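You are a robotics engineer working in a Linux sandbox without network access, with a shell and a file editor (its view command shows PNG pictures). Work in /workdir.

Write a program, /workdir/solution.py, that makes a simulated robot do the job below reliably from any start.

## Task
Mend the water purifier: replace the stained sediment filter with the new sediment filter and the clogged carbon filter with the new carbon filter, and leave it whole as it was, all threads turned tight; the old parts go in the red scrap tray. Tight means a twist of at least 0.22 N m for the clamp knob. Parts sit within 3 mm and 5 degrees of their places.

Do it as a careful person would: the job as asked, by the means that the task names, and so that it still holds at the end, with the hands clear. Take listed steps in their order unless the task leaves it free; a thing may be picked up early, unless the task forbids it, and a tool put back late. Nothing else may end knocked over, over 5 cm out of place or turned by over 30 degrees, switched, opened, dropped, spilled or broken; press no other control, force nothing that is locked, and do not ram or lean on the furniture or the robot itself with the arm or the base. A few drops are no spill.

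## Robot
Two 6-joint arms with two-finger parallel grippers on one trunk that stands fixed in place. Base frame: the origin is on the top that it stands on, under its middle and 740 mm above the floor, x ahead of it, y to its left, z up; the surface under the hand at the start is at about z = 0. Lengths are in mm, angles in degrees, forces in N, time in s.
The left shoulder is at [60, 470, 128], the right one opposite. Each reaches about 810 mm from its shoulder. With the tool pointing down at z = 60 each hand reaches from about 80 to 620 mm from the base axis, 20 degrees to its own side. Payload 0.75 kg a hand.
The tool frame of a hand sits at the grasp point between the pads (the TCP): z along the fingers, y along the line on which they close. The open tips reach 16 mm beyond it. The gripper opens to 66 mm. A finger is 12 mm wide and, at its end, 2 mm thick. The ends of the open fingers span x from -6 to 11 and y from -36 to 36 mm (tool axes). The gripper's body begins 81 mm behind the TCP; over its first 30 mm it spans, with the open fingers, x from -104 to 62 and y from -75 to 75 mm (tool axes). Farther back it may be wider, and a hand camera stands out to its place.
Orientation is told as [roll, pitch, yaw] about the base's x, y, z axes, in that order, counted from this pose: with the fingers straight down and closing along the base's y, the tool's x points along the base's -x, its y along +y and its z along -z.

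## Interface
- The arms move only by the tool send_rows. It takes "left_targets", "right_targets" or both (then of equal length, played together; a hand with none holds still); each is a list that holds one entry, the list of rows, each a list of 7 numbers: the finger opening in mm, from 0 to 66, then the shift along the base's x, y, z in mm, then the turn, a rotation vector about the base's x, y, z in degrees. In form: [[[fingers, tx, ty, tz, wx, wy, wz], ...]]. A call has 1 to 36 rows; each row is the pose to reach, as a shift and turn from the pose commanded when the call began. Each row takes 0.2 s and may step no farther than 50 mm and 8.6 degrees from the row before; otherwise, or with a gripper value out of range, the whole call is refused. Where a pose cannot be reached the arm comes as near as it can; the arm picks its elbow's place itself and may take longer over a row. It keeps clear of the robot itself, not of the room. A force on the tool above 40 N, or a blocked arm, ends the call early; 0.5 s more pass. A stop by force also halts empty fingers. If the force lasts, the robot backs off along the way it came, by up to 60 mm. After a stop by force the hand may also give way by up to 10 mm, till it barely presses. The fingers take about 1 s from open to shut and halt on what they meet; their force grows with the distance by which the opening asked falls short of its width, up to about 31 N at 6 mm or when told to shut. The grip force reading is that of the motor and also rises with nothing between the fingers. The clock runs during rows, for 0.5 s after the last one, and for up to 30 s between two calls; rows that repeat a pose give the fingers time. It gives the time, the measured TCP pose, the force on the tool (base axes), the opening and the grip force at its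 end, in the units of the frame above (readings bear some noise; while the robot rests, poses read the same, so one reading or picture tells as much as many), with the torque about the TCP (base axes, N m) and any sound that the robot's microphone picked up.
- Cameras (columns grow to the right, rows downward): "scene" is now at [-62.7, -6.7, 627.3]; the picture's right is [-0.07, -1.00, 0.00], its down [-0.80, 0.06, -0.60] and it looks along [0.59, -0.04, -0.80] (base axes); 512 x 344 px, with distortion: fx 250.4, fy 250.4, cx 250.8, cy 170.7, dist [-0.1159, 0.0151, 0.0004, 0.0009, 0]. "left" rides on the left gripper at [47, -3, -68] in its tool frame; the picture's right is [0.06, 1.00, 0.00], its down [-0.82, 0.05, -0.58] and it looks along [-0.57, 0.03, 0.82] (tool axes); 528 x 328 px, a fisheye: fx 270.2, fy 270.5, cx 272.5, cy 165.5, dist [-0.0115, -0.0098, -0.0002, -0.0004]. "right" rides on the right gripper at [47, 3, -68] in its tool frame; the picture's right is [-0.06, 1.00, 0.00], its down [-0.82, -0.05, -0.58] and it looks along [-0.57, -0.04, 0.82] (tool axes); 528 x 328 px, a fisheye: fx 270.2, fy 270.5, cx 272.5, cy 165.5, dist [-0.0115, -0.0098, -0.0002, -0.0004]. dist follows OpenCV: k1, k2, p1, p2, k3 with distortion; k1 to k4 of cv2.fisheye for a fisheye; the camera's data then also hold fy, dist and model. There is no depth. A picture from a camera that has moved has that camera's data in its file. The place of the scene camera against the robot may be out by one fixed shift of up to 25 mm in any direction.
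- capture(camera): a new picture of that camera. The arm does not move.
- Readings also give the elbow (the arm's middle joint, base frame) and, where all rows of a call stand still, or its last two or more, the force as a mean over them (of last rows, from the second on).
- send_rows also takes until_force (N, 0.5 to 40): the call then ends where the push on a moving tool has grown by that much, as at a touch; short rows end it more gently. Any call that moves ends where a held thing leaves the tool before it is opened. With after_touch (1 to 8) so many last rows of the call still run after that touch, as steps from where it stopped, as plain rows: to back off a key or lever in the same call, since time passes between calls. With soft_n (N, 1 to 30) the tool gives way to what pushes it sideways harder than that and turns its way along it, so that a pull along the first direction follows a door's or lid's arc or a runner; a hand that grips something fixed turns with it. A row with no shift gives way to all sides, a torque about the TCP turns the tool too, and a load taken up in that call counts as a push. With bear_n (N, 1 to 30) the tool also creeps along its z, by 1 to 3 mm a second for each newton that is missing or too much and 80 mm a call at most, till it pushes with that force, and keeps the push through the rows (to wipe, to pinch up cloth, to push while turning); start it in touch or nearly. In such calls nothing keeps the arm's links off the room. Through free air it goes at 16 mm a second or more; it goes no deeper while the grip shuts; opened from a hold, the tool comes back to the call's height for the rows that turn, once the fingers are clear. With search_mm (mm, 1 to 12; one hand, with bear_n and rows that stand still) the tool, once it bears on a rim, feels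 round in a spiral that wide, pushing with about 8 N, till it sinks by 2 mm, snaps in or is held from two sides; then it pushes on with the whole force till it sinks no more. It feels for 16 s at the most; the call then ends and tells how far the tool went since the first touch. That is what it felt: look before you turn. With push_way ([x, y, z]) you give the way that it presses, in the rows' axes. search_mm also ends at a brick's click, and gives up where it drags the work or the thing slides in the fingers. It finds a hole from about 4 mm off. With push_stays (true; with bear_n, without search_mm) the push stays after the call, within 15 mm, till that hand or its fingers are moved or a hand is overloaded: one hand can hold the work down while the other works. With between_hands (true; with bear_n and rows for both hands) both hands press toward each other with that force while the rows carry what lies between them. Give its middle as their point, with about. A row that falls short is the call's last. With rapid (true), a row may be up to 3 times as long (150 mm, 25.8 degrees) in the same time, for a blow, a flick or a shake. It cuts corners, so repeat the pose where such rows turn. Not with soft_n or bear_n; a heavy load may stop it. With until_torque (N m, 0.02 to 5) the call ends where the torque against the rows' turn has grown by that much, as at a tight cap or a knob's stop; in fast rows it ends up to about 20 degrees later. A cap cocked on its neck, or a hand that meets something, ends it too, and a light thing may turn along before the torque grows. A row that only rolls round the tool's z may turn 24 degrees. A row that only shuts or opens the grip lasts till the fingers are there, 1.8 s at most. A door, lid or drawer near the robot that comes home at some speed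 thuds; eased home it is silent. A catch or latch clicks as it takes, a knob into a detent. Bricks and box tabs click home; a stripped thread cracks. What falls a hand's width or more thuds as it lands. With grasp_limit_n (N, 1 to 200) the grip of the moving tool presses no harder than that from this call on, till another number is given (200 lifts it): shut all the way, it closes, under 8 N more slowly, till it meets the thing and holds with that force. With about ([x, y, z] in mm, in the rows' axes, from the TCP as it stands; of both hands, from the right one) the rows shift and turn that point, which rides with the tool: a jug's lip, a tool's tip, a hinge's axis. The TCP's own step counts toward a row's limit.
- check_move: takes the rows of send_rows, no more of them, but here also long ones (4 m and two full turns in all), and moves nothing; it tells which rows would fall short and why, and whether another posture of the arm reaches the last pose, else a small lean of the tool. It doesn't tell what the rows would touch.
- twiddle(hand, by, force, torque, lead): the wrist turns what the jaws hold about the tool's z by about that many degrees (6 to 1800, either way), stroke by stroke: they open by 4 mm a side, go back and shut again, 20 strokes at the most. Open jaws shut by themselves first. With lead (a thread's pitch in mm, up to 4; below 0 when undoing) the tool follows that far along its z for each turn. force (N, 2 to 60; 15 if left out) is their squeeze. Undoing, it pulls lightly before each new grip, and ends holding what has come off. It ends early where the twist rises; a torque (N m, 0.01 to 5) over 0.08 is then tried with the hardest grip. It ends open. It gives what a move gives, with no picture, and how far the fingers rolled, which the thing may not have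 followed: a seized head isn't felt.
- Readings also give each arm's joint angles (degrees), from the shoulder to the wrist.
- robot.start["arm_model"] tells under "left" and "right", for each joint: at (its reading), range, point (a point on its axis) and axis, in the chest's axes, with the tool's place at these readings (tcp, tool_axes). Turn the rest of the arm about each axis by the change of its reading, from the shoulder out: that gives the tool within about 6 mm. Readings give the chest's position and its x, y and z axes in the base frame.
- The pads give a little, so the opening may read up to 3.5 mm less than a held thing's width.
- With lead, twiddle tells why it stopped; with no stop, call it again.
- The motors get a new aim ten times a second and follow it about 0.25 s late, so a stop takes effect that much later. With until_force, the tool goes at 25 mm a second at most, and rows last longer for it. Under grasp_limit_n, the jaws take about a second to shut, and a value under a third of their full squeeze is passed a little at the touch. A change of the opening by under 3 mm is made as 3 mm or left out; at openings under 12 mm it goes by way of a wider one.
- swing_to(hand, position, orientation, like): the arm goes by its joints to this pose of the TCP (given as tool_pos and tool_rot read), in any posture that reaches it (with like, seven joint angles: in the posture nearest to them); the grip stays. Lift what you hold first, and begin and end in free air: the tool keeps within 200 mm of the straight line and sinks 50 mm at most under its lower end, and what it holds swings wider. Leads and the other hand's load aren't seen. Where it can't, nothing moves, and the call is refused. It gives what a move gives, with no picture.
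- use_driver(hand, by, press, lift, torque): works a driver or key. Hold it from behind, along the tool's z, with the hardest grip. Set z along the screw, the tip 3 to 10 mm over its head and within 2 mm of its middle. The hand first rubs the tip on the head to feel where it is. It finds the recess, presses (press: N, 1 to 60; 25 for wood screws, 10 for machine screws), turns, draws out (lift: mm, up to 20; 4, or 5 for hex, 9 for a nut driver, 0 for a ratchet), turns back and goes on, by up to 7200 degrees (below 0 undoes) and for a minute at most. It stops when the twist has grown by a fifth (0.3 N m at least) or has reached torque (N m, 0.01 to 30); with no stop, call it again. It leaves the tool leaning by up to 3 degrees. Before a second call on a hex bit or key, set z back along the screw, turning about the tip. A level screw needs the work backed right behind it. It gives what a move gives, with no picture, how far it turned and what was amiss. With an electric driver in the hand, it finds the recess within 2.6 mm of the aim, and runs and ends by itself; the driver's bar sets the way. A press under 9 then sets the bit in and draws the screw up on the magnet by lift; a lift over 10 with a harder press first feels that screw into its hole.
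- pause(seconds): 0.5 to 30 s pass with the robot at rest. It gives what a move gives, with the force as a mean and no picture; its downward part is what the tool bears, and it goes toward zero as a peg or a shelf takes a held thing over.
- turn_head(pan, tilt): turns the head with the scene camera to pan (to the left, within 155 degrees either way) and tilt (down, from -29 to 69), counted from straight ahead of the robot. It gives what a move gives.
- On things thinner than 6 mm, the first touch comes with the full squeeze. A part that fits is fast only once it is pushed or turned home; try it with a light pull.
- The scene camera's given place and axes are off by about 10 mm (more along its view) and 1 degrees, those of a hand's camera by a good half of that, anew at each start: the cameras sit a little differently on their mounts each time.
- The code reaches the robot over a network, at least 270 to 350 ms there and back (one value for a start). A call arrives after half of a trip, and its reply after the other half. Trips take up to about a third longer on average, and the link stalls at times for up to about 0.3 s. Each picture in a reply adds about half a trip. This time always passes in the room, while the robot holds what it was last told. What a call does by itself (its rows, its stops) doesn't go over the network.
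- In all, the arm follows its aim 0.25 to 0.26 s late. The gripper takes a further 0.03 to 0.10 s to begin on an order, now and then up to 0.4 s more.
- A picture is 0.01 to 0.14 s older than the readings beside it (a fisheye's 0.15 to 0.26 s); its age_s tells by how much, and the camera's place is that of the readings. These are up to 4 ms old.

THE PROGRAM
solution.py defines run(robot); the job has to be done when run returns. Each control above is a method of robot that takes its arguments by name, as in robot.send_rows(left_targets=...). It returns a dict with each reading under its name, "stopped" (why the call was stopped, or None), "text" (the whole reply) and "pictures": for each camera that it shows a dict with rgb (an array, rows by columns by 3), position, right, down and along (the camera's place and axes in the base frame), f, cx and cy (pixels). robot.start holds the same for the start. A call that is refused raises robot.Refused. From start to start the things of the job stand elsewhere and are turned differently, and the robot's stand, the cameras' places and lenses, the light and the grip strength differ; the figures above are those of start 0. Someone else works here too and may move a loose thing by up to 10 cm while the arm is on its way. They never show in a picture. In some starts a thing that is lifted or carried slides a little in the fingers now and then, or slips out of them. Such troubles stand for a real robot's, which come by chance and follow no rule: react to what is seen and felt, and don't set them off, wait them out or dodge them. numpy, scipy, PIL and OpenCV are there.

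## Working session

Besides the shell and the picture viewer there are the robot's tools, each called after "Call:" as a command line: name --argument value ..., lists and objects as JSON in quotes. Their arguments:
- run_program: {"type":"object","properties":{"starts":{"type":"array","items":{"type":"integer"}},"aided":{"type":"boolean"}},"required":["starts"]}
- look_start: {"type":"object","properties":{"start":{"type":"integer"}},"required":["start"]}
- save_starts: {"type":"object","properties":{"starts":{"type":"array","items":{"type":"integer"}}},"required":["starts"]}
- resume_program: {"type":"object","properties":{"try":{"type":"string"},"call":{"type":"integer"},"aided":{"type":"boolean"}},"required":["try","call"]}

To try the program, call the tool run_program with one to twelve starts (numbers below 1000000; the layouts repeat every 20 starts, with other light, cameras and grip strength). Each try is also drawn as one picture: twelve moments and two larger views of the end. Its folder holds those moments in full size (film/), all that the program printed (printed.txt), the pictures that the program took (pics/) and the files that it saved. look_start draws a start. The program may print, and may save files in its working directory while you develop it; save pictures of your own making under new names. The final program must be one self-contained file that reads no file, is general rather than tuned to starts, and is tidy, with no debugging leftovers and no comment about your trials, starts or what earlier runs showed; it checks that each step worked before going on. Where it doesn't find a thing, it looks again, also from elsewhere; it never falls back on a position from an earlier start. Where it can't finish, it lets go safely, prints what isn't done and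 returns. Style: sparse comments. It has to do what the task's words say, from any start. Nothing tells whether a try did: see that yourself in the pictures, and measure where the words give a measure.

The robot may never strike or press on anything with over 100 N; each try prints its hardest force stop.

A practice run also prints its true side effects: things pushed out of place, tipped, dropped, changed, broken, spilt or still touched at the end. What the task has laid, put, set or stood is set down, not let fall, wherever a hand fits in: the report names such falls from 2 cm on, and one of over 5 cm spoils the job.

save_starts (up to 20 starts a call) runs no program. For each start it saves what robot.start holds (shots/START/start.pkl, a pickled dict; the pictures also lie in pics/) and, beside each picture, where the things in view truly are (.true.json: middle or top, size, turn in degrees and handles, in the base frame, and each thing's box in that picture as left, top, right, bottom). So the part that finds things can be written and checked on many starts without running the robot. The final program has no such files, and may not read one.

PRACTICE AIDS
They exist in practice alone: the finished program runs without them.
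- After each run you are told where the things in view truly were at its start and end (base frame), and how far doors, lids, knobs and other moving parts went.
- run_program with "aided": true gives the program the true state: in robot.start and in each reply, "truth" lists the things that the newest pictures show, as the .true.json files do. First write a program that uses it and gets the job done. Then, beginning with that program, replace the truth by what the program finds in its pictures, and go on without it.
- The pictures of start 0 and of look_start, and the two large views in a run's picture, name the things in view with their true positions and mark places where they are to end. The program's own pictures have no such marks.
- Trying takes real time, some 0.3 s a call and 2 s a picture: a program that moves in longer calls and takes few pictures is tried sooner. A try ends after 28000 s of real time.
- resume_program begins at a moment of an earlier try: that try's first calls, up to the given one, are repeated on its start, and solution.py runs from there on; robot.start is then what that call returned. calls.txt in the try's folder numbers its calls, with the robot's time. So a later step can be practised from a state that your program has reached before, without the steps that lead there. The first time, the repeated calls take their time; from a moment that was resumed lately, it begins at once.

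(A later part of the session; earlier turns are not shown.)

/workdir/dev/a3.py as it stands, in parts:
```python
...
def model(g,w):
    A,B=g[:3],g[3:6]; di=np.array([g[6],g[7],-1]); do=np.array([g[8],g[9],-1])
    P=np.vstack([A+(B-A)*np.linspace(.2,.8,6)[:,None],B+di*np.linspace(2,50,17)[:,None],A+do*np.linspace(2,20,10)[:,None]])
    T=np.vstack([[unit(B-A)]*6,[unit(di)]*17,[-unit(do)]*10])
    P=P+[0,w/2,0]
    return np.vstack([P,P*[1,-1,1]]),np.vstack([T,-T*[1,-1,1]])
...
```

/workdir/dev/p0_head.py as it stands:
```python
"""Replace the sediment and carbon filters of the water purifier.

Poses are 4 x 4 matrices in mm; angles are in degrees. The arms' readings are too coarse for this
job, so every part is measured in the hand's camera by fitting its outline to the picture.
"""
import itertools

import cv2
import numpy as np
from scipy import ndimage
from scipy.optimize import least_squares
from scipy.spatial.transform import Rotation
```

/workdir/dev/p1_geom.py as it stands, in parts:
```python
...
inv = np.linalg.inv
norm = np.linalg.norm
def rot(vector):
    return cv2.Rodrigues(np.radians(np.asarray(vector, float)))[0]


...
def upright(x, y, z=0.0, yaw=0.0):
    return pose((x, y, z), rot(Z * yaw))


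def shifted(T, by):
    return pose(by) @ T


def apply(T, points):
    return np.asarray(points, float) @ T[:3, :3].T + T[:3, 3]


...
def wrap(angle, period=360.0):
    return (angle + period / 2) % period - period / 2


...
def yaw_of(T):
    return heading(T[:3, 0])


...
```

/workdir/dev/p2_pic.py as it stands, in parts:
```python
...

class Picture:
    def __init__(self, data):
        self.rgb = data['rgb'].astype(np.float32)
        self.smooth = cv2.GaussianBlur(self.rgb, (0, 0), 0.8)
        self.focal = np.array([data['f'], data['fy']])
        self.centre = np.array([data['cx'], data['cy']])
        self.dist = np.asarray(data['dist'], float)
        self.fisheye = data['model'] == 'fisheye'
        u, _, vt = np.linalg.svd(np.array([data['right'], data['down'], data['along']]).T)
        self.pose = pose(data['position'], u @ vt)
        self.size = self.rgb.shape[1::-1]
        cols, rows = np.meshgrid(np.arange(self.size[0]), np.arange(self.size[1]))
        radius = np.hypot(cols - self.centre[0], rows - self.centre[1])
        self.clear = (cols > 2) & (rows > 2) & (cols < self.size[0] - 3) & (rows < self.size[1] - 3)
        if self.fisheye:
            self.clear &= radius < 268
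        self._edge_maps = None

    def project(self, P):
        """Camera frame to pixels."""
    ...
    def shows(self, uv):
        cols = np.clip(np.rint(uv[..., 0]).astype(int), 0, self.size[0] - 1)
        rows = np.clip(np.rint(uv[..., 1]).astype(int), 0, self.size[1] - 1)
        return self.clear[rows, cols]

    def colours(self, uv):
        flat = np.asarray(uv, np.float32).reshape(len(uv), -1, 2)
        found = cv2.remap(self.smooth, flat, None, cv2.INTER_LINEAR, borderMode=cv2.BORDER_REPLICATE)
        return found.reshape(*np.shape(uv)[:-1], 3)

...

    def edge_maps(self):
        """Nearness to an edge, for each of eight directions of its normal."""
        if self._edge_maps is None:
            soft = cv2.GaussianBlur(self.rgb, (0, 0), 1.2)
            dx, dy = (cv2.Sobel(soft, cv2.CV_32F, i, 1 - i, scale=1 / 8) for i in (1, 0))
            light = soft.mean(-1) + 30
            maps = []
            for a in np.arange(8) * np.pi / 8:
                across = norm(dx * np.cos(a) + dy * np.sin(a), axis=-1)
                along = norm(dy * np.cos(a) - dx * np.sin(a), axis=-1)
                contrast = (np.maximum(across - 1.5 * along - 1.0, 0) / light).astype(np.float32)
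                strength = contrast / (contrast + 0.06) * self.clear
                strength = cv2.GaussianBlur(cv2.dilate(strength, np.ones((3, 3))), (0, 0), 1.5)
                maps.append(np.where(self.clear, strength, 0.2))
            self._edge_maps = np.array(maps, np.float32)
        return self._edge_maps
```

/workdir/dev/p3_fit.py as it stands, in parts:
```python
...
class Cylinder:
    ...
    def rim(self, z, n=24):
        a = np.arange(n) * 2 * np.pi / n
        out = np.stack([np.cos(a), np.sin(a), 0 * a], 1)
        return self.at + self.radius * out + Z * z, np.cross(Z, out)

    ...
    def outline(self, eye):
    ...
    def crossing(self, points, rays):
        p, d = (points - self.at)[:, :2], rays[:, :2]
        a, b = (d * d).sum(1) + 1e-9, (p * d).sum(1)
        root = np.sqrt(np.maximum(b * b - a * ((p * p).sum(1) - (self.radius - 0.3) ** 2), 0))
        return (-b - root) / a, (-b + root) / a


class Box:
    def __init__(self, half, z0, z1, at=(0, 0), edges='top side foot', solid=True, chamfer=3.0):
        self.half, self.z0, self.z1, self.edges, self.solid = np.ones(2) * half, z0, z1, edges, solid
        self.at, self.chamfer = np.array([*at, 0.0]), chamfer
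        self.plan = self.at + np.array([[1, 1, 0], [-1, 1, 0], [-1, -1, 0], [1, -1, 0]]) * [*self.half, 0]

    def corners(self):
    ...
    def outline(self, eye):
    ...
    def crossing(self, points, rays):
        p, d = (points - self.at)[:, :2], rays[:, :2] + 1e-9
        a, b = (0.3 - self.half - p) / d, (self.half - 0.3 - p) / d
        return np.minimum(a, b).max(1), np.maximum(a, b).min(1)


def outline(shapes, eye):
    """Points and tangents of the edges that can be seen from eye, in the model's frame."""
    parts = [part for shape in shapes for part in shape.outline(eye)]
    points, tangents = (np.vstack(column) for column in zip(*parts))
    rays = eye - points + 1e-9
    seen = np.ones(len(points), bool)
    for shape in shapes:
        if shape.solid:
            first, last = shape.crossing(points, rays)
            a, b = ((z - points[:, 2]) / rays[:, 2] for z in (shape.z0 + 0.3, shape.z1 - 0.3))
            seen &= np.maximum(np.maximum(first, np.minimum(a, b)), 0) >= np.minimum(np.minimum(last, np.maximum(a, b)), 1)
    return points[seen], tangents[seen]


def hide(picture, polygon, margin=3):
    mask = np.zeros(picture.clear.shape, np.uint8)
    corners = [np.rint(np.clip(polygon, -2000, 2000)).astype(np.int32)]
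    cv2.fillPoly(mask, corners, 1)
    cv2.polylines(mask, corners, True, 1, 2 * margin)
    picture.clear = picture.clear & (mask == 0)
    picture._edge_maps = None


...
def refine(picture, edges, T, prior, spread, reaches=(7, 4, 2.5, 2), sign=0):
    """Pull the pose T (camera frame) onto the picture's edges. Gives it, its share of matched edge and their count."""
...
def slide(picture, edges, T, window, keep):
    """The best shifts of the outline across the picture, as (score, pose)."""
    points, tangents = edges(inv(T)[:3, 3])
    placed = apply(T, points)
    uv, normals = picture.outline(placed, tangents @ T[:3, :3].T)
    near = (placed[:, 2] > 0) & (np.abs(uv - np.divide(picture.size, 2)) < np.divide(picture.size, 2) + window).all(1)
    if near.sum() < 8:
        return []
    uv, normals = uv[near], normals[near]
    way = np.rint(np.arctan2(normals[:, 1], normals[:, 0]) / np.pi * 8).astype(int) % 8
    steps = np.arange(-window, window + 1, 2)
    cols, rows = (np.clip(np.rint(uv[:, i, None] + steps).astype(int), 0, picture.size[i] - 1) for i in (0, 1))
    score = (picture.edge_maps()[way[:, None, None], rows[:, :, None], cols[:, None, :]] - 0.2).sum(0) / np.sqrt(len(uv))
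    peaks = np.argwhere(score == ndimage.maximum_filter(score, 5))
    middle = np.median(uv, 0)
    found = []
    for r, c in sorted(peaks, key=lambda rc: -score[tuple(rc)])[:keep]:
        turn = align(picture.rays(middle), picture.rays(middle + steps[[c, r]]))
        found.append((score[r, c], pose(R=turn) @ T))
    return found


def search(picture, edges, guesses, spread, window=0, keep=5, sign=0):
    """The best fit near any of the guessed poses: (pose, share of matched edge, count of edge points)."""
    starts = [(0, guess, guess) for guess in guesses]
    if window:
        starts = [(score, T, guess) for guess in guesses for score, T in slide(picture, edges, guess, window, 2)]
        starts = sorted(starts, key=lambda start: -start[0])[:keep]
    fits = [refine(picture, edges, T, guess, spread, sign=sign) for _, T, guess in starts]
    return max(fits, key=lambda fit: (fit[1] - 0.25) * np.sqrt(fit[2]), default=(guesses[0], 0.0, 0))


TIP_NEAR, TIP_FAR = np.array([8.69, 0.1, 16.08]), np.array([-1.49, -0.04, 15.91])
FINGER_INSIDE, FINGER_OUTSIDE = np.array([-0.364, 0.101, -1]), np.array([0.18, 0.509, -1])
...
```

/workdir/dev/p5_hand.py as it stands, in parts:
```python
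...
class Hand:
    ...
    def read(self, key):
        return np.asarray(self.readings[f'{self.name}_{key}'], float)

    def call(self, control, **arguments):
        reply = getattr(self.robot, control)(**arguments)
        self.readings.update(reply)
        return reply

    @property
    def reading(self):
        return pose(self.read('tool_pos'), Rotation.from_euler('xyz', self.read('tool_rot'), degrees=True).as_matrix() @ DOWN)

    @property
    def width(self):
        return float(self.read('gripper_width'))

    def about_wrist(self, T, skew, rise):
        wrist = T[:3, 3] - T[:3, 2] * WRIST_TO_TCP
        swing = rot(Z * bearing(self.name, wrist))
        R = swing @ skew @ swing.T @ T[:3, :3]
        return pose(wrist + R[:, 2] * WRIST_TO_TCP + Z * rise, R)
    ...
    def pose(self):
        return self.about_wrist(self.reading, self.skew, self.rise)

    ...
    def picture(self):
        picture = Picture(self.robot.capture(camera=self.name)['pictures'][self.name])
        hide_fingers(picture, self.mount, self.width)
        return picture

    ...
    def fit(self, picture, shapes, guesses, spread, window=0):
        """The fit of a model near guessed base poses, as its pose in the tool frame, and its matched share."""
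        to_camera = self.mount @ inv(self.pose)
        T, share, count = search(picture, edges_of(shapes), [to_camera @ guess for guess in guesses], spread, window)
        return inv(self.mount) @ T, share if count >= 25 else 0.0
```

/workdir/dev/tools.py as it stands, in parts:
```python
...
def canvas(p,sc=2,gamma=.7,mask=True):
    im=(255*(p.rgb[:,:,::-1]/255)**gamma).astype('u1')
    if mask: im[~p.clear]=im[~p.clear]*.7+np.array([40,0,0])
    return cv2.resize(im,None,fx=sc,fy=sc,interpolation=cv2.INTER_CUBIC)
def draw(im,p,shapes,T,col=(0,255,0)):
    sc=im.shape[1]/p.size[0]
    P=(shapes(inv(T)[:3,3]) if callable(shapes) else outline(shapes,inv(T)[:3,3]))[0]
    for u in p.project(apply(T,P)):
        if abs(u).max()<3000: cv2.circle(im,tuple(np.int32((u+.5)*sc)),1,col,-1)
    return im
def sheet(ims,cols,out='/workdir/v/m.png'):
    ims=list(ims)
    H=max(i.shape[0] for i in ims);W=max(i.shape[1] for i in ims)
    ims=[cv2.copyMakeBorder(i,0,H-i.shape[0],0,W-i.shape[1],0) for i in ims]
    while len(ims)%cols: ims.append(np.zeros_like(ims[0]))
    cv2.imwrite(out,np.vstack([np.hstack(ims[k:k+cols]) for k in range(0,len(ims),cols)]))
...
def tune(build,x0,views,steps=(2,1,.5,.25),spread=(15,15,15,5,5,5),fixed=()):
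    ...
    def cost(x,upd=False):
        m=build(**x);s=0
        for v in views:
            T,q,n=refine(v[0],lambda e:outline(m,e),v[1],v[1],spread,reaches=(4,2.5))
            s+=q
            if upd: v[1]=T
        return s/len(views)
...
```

View /workdir/v/m.png

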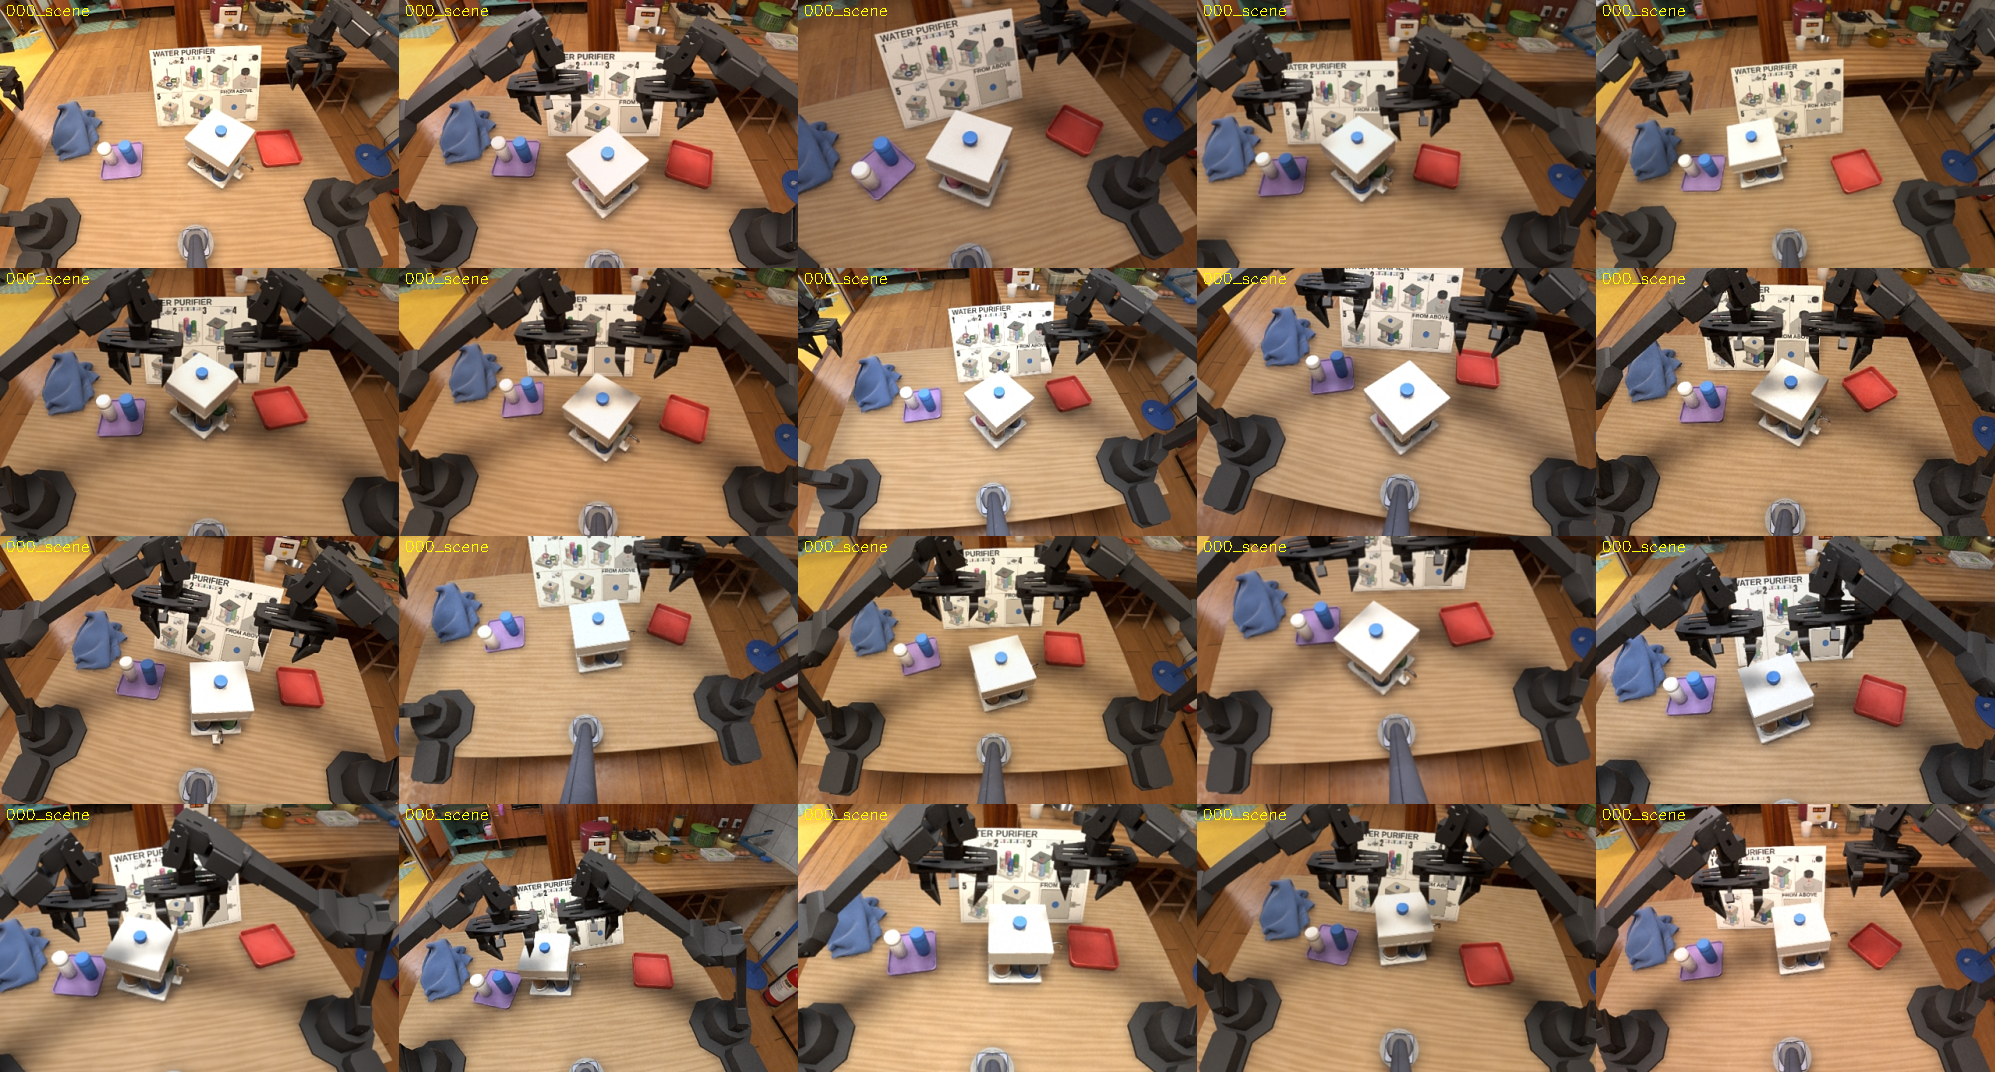

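```bash
cd /workdir && cat > dev/a8.py <<'EOF'
exec(open('/workdir/dev/tools.py').read())
np.set_printoptions(precision=2)
def hsv(c):
    c=np.asarray(c,np.float32).reshape(-1,1,3)/255; h=cv2.cvtColor(c,cv2.COLOR_RGB2HSV)[:,0]; h[:,0]=wrap(h[:,0]-120)+120; return h
out={}
for s in range(20):
    st=pickle.load(open(f'shots/{s}/start.pkl','rb')); p=Picture(st['pictures']['scene'])
    T={t['name']:t for t in json.load(open(f'shots/{s}/pics/000_scene.true.json'))['things']}
    def at(n,u,v):
        b=T[n]['box']; return p.colours(np.array([[b[0]+(b[2]-b[0])*u,b[1]+(b[3]-b[1])*v]]))[0]
    for k,a in dict(red=('red scrap tray',.5,.5),purple=('purple spares tray',.6,.8),blue=('new carbon filter',.4,.25),bluebody=('new carbon filter',.6,.7),white=('new sediment filter',.35,.25),whitebody=('new sediment filter',.6,.65),cover=('purifier cover',.3,.4),wood=('purifier cover',.5,1.7),shorts=('blue shorts',.5,.6)).items():
        if a[0] in T: out.setdefault(k,[]).append(hsv(at(*a))[0])
for k,v in out.items(): print(k,*np.percentile(v,[0,10,50,90,100],axis=0).T)
st=pickle.load(open('runs/015_start14/state.pkl','rb'))
for f,pts in (('201_left',dict(grey=(215,80),green=(310,90),pink=(340,10),greybody=(220,50),greenb=(305,55))),('211_right',dict(green=(222,55),pink=(300,122),brown=(378,62),brownb=(355,30),wood=(430,150),head=(465,100),blue=(313,232),white=(338,248),purple=(340,180))),('198_left',dict(boss=(255,140),plate=(270,210),plate2=(250,30),plate3=(360,90),hole=(257,123))),('163_left',dict(knob=(250,150)))):
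    im=cv2.imread(f'runs/015_start14/pics/{f}.png')[:,:,::-1]
    print(f,*[f'{k}{hsv(im[v,u])[0]}' for k,(u,v) in pts.items()])
EOF
python3 dev/a8.py; tail -2 runs/015_start14/calls.txt
```

```text
red [2.8  3.5  4.66 5.86 6.68] [0.65 0.66 0.69 0.72 0.73] [0.59 0.72 0.85 0.92 1.  ]
purple [-58.83 -50.71 274.54 289.46 295.21] [0.21 0.22 0.26 0.29 0.3 ] [0.42 0.56 0.66 0.86 0.91]
blue [206.34 210.88 215.08 218.18 219.52] [0.45 0.49 0.53 0.58 0.61] [0.62 0.65 0.92 1.   1.  ]
bluebody [219.13 219.7  221.95 223.85 225.4 ] [0.49 0.52 0.57 0.61 0.63] [0.3  0.31 0.44 0.58 0.6 ]
white [-48.6    5.84  53.18 165.59 266.86] [0.   0.   0.01 0.05 0.09] [0.93 0.95 1.   1.   1.  ]
whitebody [-27.95  -4.94  16.66  24.71  28.41] [0.06 0.07 0.17 0.22 0.26] [0.56 0.58 0.72 0.8  0.92]
cover [ -7.77  26.    57.31 184.04 280.41] [0.   0.   0.03 0.1  0.14] [0.68 0.9  0.99 1.   1.  ]
wood [-59.28  25.15  30.36  55.16 293.32] [0.03 0.08 0.39 0.45 0.47] [0.31 0.38 0.76 0.87 0.91]
shorts [219.25 219.31 220.86 223.19 223.64] [0.31 0.33 0.4  0.42 0.43] [0.4  0.42 0.62 0.69 0.71]
201_left grey[43.64  0.09  0.47] green[134.21   0.53   0.56] pink[-33.7    0.39   0.74] greybody[40.    0.11  0.22] greenb[130.     0.46   0.25]
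211_right green[130.59   0.45   0.45] pink[-50.23   0.17   0.97] brown[27.92  0.46  0.85] brownb[25.16  0.49  0.25] wood[0.   0.13 0.15] head[215.     0.06   0.74] blue[214.48   0.54   0.96] white[-20.     0.01   0.98] purple[273.     0.29   0.82]
198_left boss[20.    0.06  0.2 ] plate[207.69   0.1    0.51] plate2[210.     0.1    0.32] plate3[205.71   0.1    0.26] hole[30.    0.4   0.02]
163_left knob[210.     0.12   0.13]
177 477.7 s send_rows
178 478.0 s capture
```

```bash
cd /workdir && mkdir -p old && cp dev/p*.py dev/dbg.py old/ && python3 - <<'EOF'
import re
s=open('dev/p2_pic.py').read()
s=s.replace('''class Picture:
    def __init__(self, data):''','''# Hue and its tolerance, then the ranges of saturation and of brightness.
TINTS = {'blue': (215, 14, 0.42, 1, 0.12, 1), 'red': (4, 10, 0.55, 1, 0.2, 1), 'purple': (282, 25, 0.17, 0.5, 0.25, 1),
         'green': (132, 25, 0.25, 1, 0.08, 1), 'pink': (322, 22, 0.14, 0.7, 0.2, 1), 'brown': (27, 12, 0.3, 1, 0.08, 1),
         'white': (0, 180, 0, 0.2, 0.5, 1), 'grey': (0, 180, 0, 0.22, 0.14, 0.9), 'black': (0, 180, 0, 1, 0, 0.22)}


class Picture:
    def __init__(self, data):''')
s=s.replace('''    def edge_maps(self):''','''    def tint(self, name):
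        """How well each pixel matches a named colour, from 0 to 1."""
        hue, saturation, value = cv2.split(cv2.cvtColor(self.smooth / 255, cv2.COLOR_RGB2HSV))
        middle, tolerance, pale, deep, dark, bright = TINTS[name]
        beyond = np.max([(np.abs(wrap(hue - middle)) - tolerance) / 10, (pale - saturation) / 0.08,
                         (saturation - deep) / 0.08, (dark - value) / 0.1, (value - bright) / 0.12], 0)
        return np.where(self.clear, np.clip(1 - beyond, 0, 1), 0.35)

    def sample(self, maps, layers, points):
        """Values of stacked maps at points given in the camera frame."""
        uv = np.rint(self.project(points.astype(np.float32))).astype(int)
        return maps[layers, np.clip(uv[..., 1], 0, self.size[1] - 1), np.clip(uv[..., 0], 0, self.size[0] - 1)]

    def edge_maps(self):''')
open('dev/p2_pic.py','w').write(s)

s=open('dev/p3_fit.py').read()
a=s.index('def outline(shapes, eye):'); b=s.index('def hide(picture')
s=s[:a]+'''class Model:
    """Solids and coloured spots about an origin at the thing's foot. It looks alike after a turn by period."""

    def __init__(self, shapes, spots, period):
        self.shapes, self.spots, self.period = shapes, spots, period
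        corners = np.vstack([shape.corners() for shape in shapes])
        self.radius, self.height = norm(corners[:, :2], axis=1).max(), corners[:, 2].max()

    def joined(self, other, at):
        shapes = [copy.copy(shape) for shape in other.shapes]
        for shape in shapes:
            shape.at, shape.z0, shape.z1 = shape.at + [*at[:2], 0], shape.z0 + at[2], shape.z1 + at[2]
        return Model(self.shapes + shapes, self.spots + [(tint, points + at) for tint, points in other.spots], self.period)

    def visible(self, points, eye):
        rays = eye - points + 1e-9
        seen = np.ones(len(points), bool)
        for shape in self.shapes:
            if shape.solid:
                first, last = shape.crossing(points, rays)
                low, high = np.sort([(z - points[:, 2]) / rays[:, 2] for z in (shape.z0 + 0.3, shape.z1 - 0.3)], 0)
                seen &= np.maximum(np.maximum(first, low), 0) >= np.minimum(np.minimum(last, high), 1)
        return seen

    def edges(self, eye):
        """Points and tangents of the edges that can be seen from eye."""
        points, tangents = (np.vstack(column) for column in zip(*(e for shape in self.shapes for e in shape.outline(eye))))
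        seen = self.visible(points, eye)
        return points[seen], tangents[seen]

    def dots(self, eye):
        """The spots that can be seen from eye, and for each the index of its tint."""
        points = np.vstack([points for _, points in self.spots])
        tints = np.concatenate([[list(TINTS).index(tint)] * len(points) for tint, points in self.spots])
        seen = self.visible(points, eye)
        return points[seen], tints[seen]


'''+s[b:]
a=s.index('def search(picture'); b=s.index('TIP_NEAR, TIP_FAR')
s=s[:a]+'''def steps(limit, step):
    n = int(np.ceil(limit / step - 0.3))
    return np.linspace(-limit, limit, 2 * n + 1) if n > 0 else np.zeros(1)


def sweep(picture, model, camera, guess, radius, lift, turn, keep, edges=True):
    """Try level poses on a grid round the guess. Gives the best few as (score, pose)."""
    eye = inv(camera)[:3, 3]
    grain = (3 if edges else 6) * norm(apply(guess, Z * model.height) - eye) / picture.focal[0]
    across = steps(radius, grain)
    shifts = np.stack(np.meshgrid(across, across, steps(lift, 2 * grain), indexing='ij'), -1)
    offsets = (shifts @ camera[:3, :3].T)[..., None, :]
    yaws = steps(min(turn, model.period / 2), np.degrees(grain / model.radius) * (1.5 if edges else 2.5))
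    scores = []
    for yaw in yaws:
        T = camera @ guess @ pose(R=rot(Z * yaw))
        points, tints = model.dots(inv(T)[:3, 3])
        thin = slice(None, None, len(points) // 50 + 1)
        score = 0.5 * picture.sample(picture.tints, tints[thin], apply(T, points[thin]) + offsets).mean(-1)
        if edges:
            points, tangents = model.edges(inv(T)[:3, 3])
            uv, normals = picture.outline(apply(T, points), tangents @ T[:3, :3].T)
            near = np.flatnonzero((np.abs(uv - picture.centre) < picture.centre + 40).all(1))
            near = near[::len(near) // 130 + 1]
            ways = np.rint(np.arctan2(normals[near, 1], normals[near, 0]) / np.pi * 8).astype(int) % 8
            score += picture.sample(picture.edge_maps(), ways, apply(T, points[near]) + offsets).sum(-1) / max(len(near), 30)
        scores.append(ndimage.gaussian_filter(score, 0 if edges else 1))
    scores = np.array(scores)
    peaks = np.argwhere(scores == ndimage.maximum_filter(scores, 5))
    return [(scores[tuple(i)], shifted(guess, shifts[tuple(i[1:])]) @ pose(R=rot(Z * yaws[i[0]])))
            for i in peaks[np.argsort(-scores[tuple(peaks.T)])[:keep]]]


def tint_share(picture, model, T):
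    points, tints = model.dots(inv(T)[:3, 3])
    shown = picture.shows(picture.project(apply(T, points)))
    return picture.sample(picture.tints, tints[shown], apply(T, points[shown])).mean() if shown.sum() > 2 else 0.0


def locate(picture, model, camera, guess, radius, lift, turn, lean):
    """Search a picture for a standing thing. Gives its pose in the camera frame and the shares of matched edge and tint."""
    guesses = [guess]
    near = 25 * norm(apply(camera @ guess, Z * model.height)) / picture.focal[0]
    if radius > near:
        guesses = [T for _, T in sweep(picture, model, camera, guess, radius, 0, turn, 3, edges=False)] + guesses
    starts = [start for T in guesses for start in sweep(picture, model, camera, T, min(radius, near), lift, turn, 2)]
    spread = [15, 15, lift + 1, lean, lean, 5 if model.period else 0.01]
    fits = []
    for _, T in sorted(starts, key=lambda start: -start[0])[:4]:
        T, share, count = refine(picture, model.edges, camera @ T, camera @ T, spread, reaches=(5, 3.5, 2.5, 2))
        fits.append((T, share * min(count / 30, 1), tint_share(picture, model, T)))
    return max(fits, key=lambda fit: fit[1] + 0.5 * fit[2])


'''+s[b:]
s=s.replace('''        self.plan = self.at + np.array([[1, 1, 0], [-1, 1, 0], [-1, -1, 0], [1, -1, 0]]) * [*self.half, 0]
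''','''
    @property
    def plan(self):
        return self.at + np.array([[1, 1, 0], [-1, 1, 0], [-1, -1, 0], [1, -1, 0]]) * [*self.half, 0]
''')
open('dev/p3_fit.py','w').write(s)

s=open('dev/p2_pic.py').read()
a=s.index('    def tint(self'); b=s.index('    def sample(')
s=s[:a]+'''    @functools.cached_property
    def tints(self):
        """How well each pixel matches each tint, from 0 to 1."""
        hue, saturation, value = cv2.split(cv2.cvtColor(self.smooth / 255, cv2.COLOR_RGB2HSV))
        beyond = [np.max([(np.abs(wrap(hue - middle)) - tolerance) / 10, (pale - saturation) / 0.08,
                          (saturation - deep) / 0.08, (dark - value) / 0.1, (value - bright) / 0.12], 0)
                  for middle, tolerance, pale, deep, dark, bright in TINTS.values()]
        return np.where(self.clear, np.clip(1 - np.array(beyond), 0, 1), 0.35)

'''+s[b:]
a=s.index('    def edge_maps(')
s=s[:a]+'''    @functools.cached_property
    def edge_maps(self):
        """Nearness to an edge, for each of eight directions of its normal."""
        soft = cv2.GaussianBlur(self.rgb, (0, 0), 1.2)
        dx, dy = (cv2.Sobel(soft, cv2.CV_32F, i, 1 - i, scale=1 / 8) for i in (1, 0))
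        light = soft.mean(-1) + 30
        maps = []
        for a in np.arange(8) * np.pi / 8:
            across = norm(dx * np.cos(a) + dy * np.sin(a), axis=-1)
            along = norm(dy * np.cos(a) - dx * np.sin(a), axis=-1)
            contrast = (np.maximum(across - 1.5 * along - 1.0, 0) / light).astype(np.float32)
            strength = contrast / (contrast + 0.06) * self.clear
            strength = cv2.GaussianBlur(cv2.dilate(strength, np.ones((3, 3))), (0, 0), 1.5)
            maps.append(np.where(self.clear, strength, 0.2))
        return np.array(maps, np.float32)


'''
s=s.replace("        self._edge_maps = None\n","")
open('dev/p2_pic.py','w').write(s)
s=open('dev/p3_fit.py').read()
s=s.replace("edge_maps()","edge_maps").replace("    picture._edge_maps = None\n","")
open('dev/p3_fit.py','w').write(s)
s=open('dev/p0_head.py').read()
s=s.replace("import itertools\n","import copy\nimport functools\nimport itertools\n")
open('dev/p0_head.py','w').write(s)
EOF
cat > dev/p4_parts.py <<'EOF'
# ---------------------------------------------------------------- the parts

def circle(radius, z, n=8):
    return Cylinder(radius, z, z).rim(z, n)[0]


def square(half, z):
    return np.array([[x, y, z] for x in (-half, 0, half) for y in (-half, 0, half) if x or y], float)


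def filter_model(tint):
    spots = np.vstack([circle(5, 100, 3), circle(15, 100), *(circle(22, z, 5) for z in (35, 60))])
    return Model([Cylinder(22, 0, 97.5)], [(tint, spots)], 0)


def tray_model(tint, height):
    spots = np.vstack([square(30, 4), square(62, 4), square(66, height)])
    return Model([Box(75, 0, height, edges='top', solid=False, chamfer=16)], [(tint, spots)], 90)


COVER = Model([Box(75, 0, 56.5), Cylinder(17, 63, 76.25, edges='top side')],
              [('blue', np.vstack([circle(4, 78, 4), circle(12, 78, 12)])), ('white', np.vstack([square(35, 56.5), square(66, 56.5)]))], 90)
HEAD = Model([Box(70, 7, 14, edges='top'), Cylinder(20, 14, 33, edges='top side')],
             [('grey', np.vstack([circle(14, 33, 4), square(45, 14), square(64, 14)]))], 90)
KNOB = Model([Cylinder(18, 0, 21, edges='top side')], [('black', np.vstack([circle(7, 21, 5), circle(14, 21, 12)]))], 0)

SOCKETS = {'sediment': np.array([-38.0, -38, 26]), 'carbon': np.array([38.0, -38, 26]),
           'membrane': np.array([38.0, 38, 26]), 'mineral': np.array([-38.0, 38, 26])}
RING_TOP, ROD_TOP = 38.0, 166.0
HEAD_SEAT, KNOB_SEAT, COVER_SEAT = Z * 119, Z * 152, Z * 125
BODY = Model([Box(74.5, 0, 26, edges='top', chamfer=8), Cylinder(4, 26, 164, edges='top side'),
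              *(Cylinder(27.75, 26, 37.5, at[:2], edges='top') for at in SOCKETS.values())],
             [('white', square(69, 26))], 360)
BODY = BODY.joined(filter_model('green'), SOCKETS['membrane']).joined(filter_model('pink'), SOCKETS['mineral'])


EOF
python3 - <<'EOF'
s=open('/workdir/dev/tools.py').read()
s=s.replace("P=(shapes(inv(T)[:3,3]) if callable(shapes) else outline(shapes,inv(T)[:3,3]))[0]","P=(shapes if callable(shapes) else shapes.edges)(inv(T)[:3,3])[0]").replace("lambda e:outline(m,e)","m.edges")
open('/workdir/dev/tools.py','w').write(s)
EOF
cat > dev/a9.py <<'EOF'
exec(open('/workdir/dev/tools.py').read())
np.set_printoptions(precision=1)
ims=[]
for s in range(20):
    st=pickle.load(open(f'shots/{s}/start.pkl','rb')); p=Picture(st['pictures']['scene']); im=canvas(p)
    T={t['name']:t for t in json.load(open(f'shots/{s}/pics/000_scene.true.json'))['things']}
    C=inv(p.pose); out=f'{s:2d}'; t0=time.time()
    for n,m,z in (('purifier cover',COVER,125),('red scrap tray',tray_model('red',30),0),('purple spares tray',tray_model('purple',13),0),('new carbon filter',filter_model('blue'),4),('new sediment filter',filter_model('white'),4)):
        if 'new' in n: G=shifted(P,Z*4); rad=110
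        else: G=upright(300,0,z); rad=480
        S,q,c=locate(p,m,C,G,rad,0,180,1)
        W=p.pose@S; e=W[:3,3]-p.pose[:3,3]; W[:3,3]+=e*(z-W[2,3])/e[2]
        if 'purple' in n: P=upright(*W[:2,3])
        out+=f" | {q:.2f} {c:.2f} {W[:2,3]-T[n]['centre'][:2]} "+(f"{wrap(yaw_of(W)-T[n]['yaw'],90):.0f}" if m.period else '')
        draw(im,p,m,S)
    print(out,'%.1fs'%(time.time()-t0)); ims.append(im[100:600,100:900])
sheet(ims[:9],3)
EOF
python3 dev/a9.py
```

```text
 0 | 0.80 0.88 [-4.9 -4.6] -0 | 0.92 1.00 [-2.6 -2.3] 0 | 0.64 0.45 [ -4.6 -12.6] -1 | 0.80 0.53 [ -3.  -12.2]  | 0.79 0.92 [ -8.1 -16.6]  1.6s
 1 | 0.72 0.88 [ -4.7 -11.3] 1 | 0.90 1.00 [-3.5 -5.1] 2 | 0.68 0.53 [ -6.6 -24.4] 1 | 0.81 0.54 [ -5.1 -17.8]  | 0.79 0.93 [-10.6 -22. ]  1.5s
 2 | 0.77 1.00 [-3.6 -3. ] -1 | 0.75 1.00 [-12.4   5.3] 0 | 0.76 0.58 [ 5.  -7.1] -2 | 0.79 0.71 [ 7.8 -3.9]  | 0.79 0.98 [ 7.5 -4.2]  1.3s
 3 | 0.90 1.00 [ 6.  21.4] -0 | 0.84 1.00 [-0.8 24.1] -2 | 0.82 0.71 [ 9.1 30.2] 0 | 0.91 0.65 [12.3 31. ]  | 0.89 0.89 [13.5 33.1]  1.1s
 4 | 0.72 0.86 [ -2.9 -26.2] -0 | 0.98 0.96 [-3.4 -3.7] -0 | 0.71 0.50 [  8.7 -33.7] -1 | 0.69 0.60 [  8.7 -26.5]  | 0.74 0.89 [  8.9 -29.7]  1.0s
 5 | 0.80 0.97 [ -2.5 -15.6] 1 | 0.97 1.00 [  4.3 -14.7] 1 | 0.67 0.54 [ -2.3 -26.3] 1 | 0.78 0.55 [  0.6 -19.9]  | 0.81 0.93 [ -2.3 -22.3]  1.6s
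 6 | 0.91 1.00 [-14.4  -2.2] 0 | 0.92 1.00 [-15.7  -0.2] 1 | 0.82 0.50 [-12.7  -2. ] 0 | 0.86 0.53 [-8.9  0.8]  | 0.85 0.92 [-10.1  -0.3]  1.7s
 7 | 0.77 0.98 [-8.7 -9.6] 0 | 0.90 1.00 [-9.6 -2. ] -0 | 0.74 0.58 [-11.6 -15.5] 5 | 0.84 0.65 [ -5.1 -13.2]  | 0.77 0.99 [ -8.6 -15.3]  1.1s
 8 | 0.74 1.00 [-13.7   6. ] -0 | 0.82 0.85 [-30.4  17.4] 1 | 0.64 0.63 [-14.9   2. ] 0 | 0.78 0.56 [-10.    4.3]  | 0.74 0.91 [-10.8   2.8]  1.4s
 9 | 0.64 0.96 [-22.7  16.1] -1 | 0.97 0.90 [-31.3  35.2] -1 | 0.70 0.50 [-16.7   7.2] 5 | 0.76 0.53 [-11.6  11.5]  | 0.77 0.93 [-13.1   9.2]  1.3s
10 | 0.66 0.88 [-33.3   8.8] -1 | 0.97 0.89 [-52.4  33.7] -0 | 0.65 0.46 [-30.5   4.7] 4 | 0.78 0.56 [-27.3   7.5]  | 0.71 0.87 [-26.3   7.2]  1.2s
11 | 0.71 0.86 [-5.7  5.2] -1 | 0.71 0.96 [-9.5 17.9] -1 | 0.69 0.53 [ 0.9 -0.2] -0 | 0.76 0.57 [12.3  0.7]  | 0.70 0.93 [ 5.2 -5.9]  1.2s
12 | 0.73 0.97 [-12.3   3.1] -1 | 0.96 0.99 [-8.  12.4] -0 | 0.60 0.52 [-15.4  -2. ] 2 | 0.78 0.53 [-13.   -0.3]  | 0.70 0.88 [-19.2  -6.3]  1.5s
13 | 0.59 0.86 [-21.2 -19.8] -0 | 0.82 1.00 [-19.5 -11.4] -1 | 0.61 0.43 [-27.3 -32.7] 0 | 0.70 0.53 [-18.1 -28.7]  | 0.60 0.96 [-29.1 -36.7]  1.7s
14 | 0.75 1.00 [-5.6 10.5] -0 | 0.86 1.00 [ 1.3 11.7] 2 | 0.78 0.69 [-5.8  1.9] 1 | 0.83 0.62 [-1.9  8.7]  | 0.77 0.97 [-5.3  5. ]  1.6s
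15 | 0.47 0.88 [-20.5   8.9] 5 | 0.76 0.81 [-20.9  41.1] -1 | 0.67 0.55 [-8.3 -6.2] -1 | 0.71 0.58 [-8.  2.]  | 0.56 0.94 [-15.2  -8.3]  1.4s
16 | 0.54 0.86 [-21.7  -7.4] 9 | 0.65 0.94 [-6.1 21. ] 1 | 0.70 0.67 [-10.9 -17.6] 2 | 0.77 0.60 [-7.9 -9.6]  | 0.64 0.90 [-15.2 -18.4]  1.0s
17 | 0.67 0.91 [-19.   -0.8] -0 | 0.89 0.99 [-22.   12.4] -1 | 0.66 0.62 [-16.4  -4.9] -2 | 0.81 0.53 [-8.2 -3.1]  | 0.76 0.99 [-9.2 -4.9]  1.7s
18 | 0.69 0.99 [-10.6  -5.2] -0 | 0.94 0.97 [-9.7  6.2] -1 | 0.71 0.58 [-3.3 -5.9] -0 | 0.81 0.58 [-1.5 -4.9]  | 0.77 0.77 [-1.7 -6.1]  1.4s
19 | 0.80 0.91 [ -3.7 -16.3] -0 | 0.95 1.00 [ -3.9 -15.8] -0 | 0.66 0.50 [  0.6 -28. ] 1 | 0.82 0.53 [  2.9 -22.3]  | 0.76 0.90 [ -0.3 -25.9]  1.4s
```

```bash
cd /workdir && python3 - <<'EOF'
s=open('dev/p2_pic.py').read()
s=s.replace("'blue': (215, 14, 0.42, 1, 0.12, 1)","'blue': (214, 14, 0.38, 1, 0.12, 1)")
open('dev/p2_pic.py','w').write(s)
EOF
cat > dev/a10.py <<'EOF'
exec(open('/workdir/dev/tools.py').read())
st=pickle.load(open(f'shots/6/start.pkl','rb')); p=Picture(st['pictures']['scene']); C=inv(p.pose)
m=filter_model('blue'); S,q,c=locate(p,m,C,upright(391,291,4),110,0,180,1)
pts,t=m.dots(inv(S)[:3,3]); col=p.colours(p.project(apply(S,pts)))
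print(np.c_[pts,cv2.cvtColor(col[:,None]/255,cv2.COLOR_RGB2HSV)[:,0],p.sample(p.tints,t,apply(S,pts))])
EOF
python3 dev/a10.py
```

```text
[[  5.     0.   100.   214.4    0.48   0.91   1.  ]
 [ -2.5    4.33 100.   214.02   0.5    0.91   1.  ]
 [ -2.5   -4.33 100.   214.25   0.49   0.91   1.  ]
 [ 15.     0.   100.   225.66   0.15   0.68   0.  ]
 [ 10.61  10.61 100.   232.44   0.1    0.68   0.  ]
 [  0.    15.   100.   220.06   0.26   0.75   0.  ]
 [-10.61  10.61 100.   215.01   0.46   0.89   1.  ]
 [-15.     0.   100.   214.4    0.49   0.92   1.  ]
 [-10.61 -10.61 100.   214.45   0.49   0.92   1.  ]
 [ -0.   -15.   100.   214.47   0.49   0.91   1.  ]
 [ 10.61 -10.61 100.   217.02   0.36   0.79   0.29]
 [-17.8   12.93  35.   252.65   0.34   0.48   0.  ]
 [-17.8  -12.93  35.   224.27   0.53   0.42   1.  ]
 [  6.8  -20.92  35.   265.04   0.27   0.51   0.  ]
 [-17.8   12.93  60.   239.97   0.32   0.52   0.  ]
 [-17.8  -12.93  60.   218.18   0.57   0.52   1.  ]
 [  6.8  -20.92  60.   260.2    0.27   0.57   0.  ]]
```

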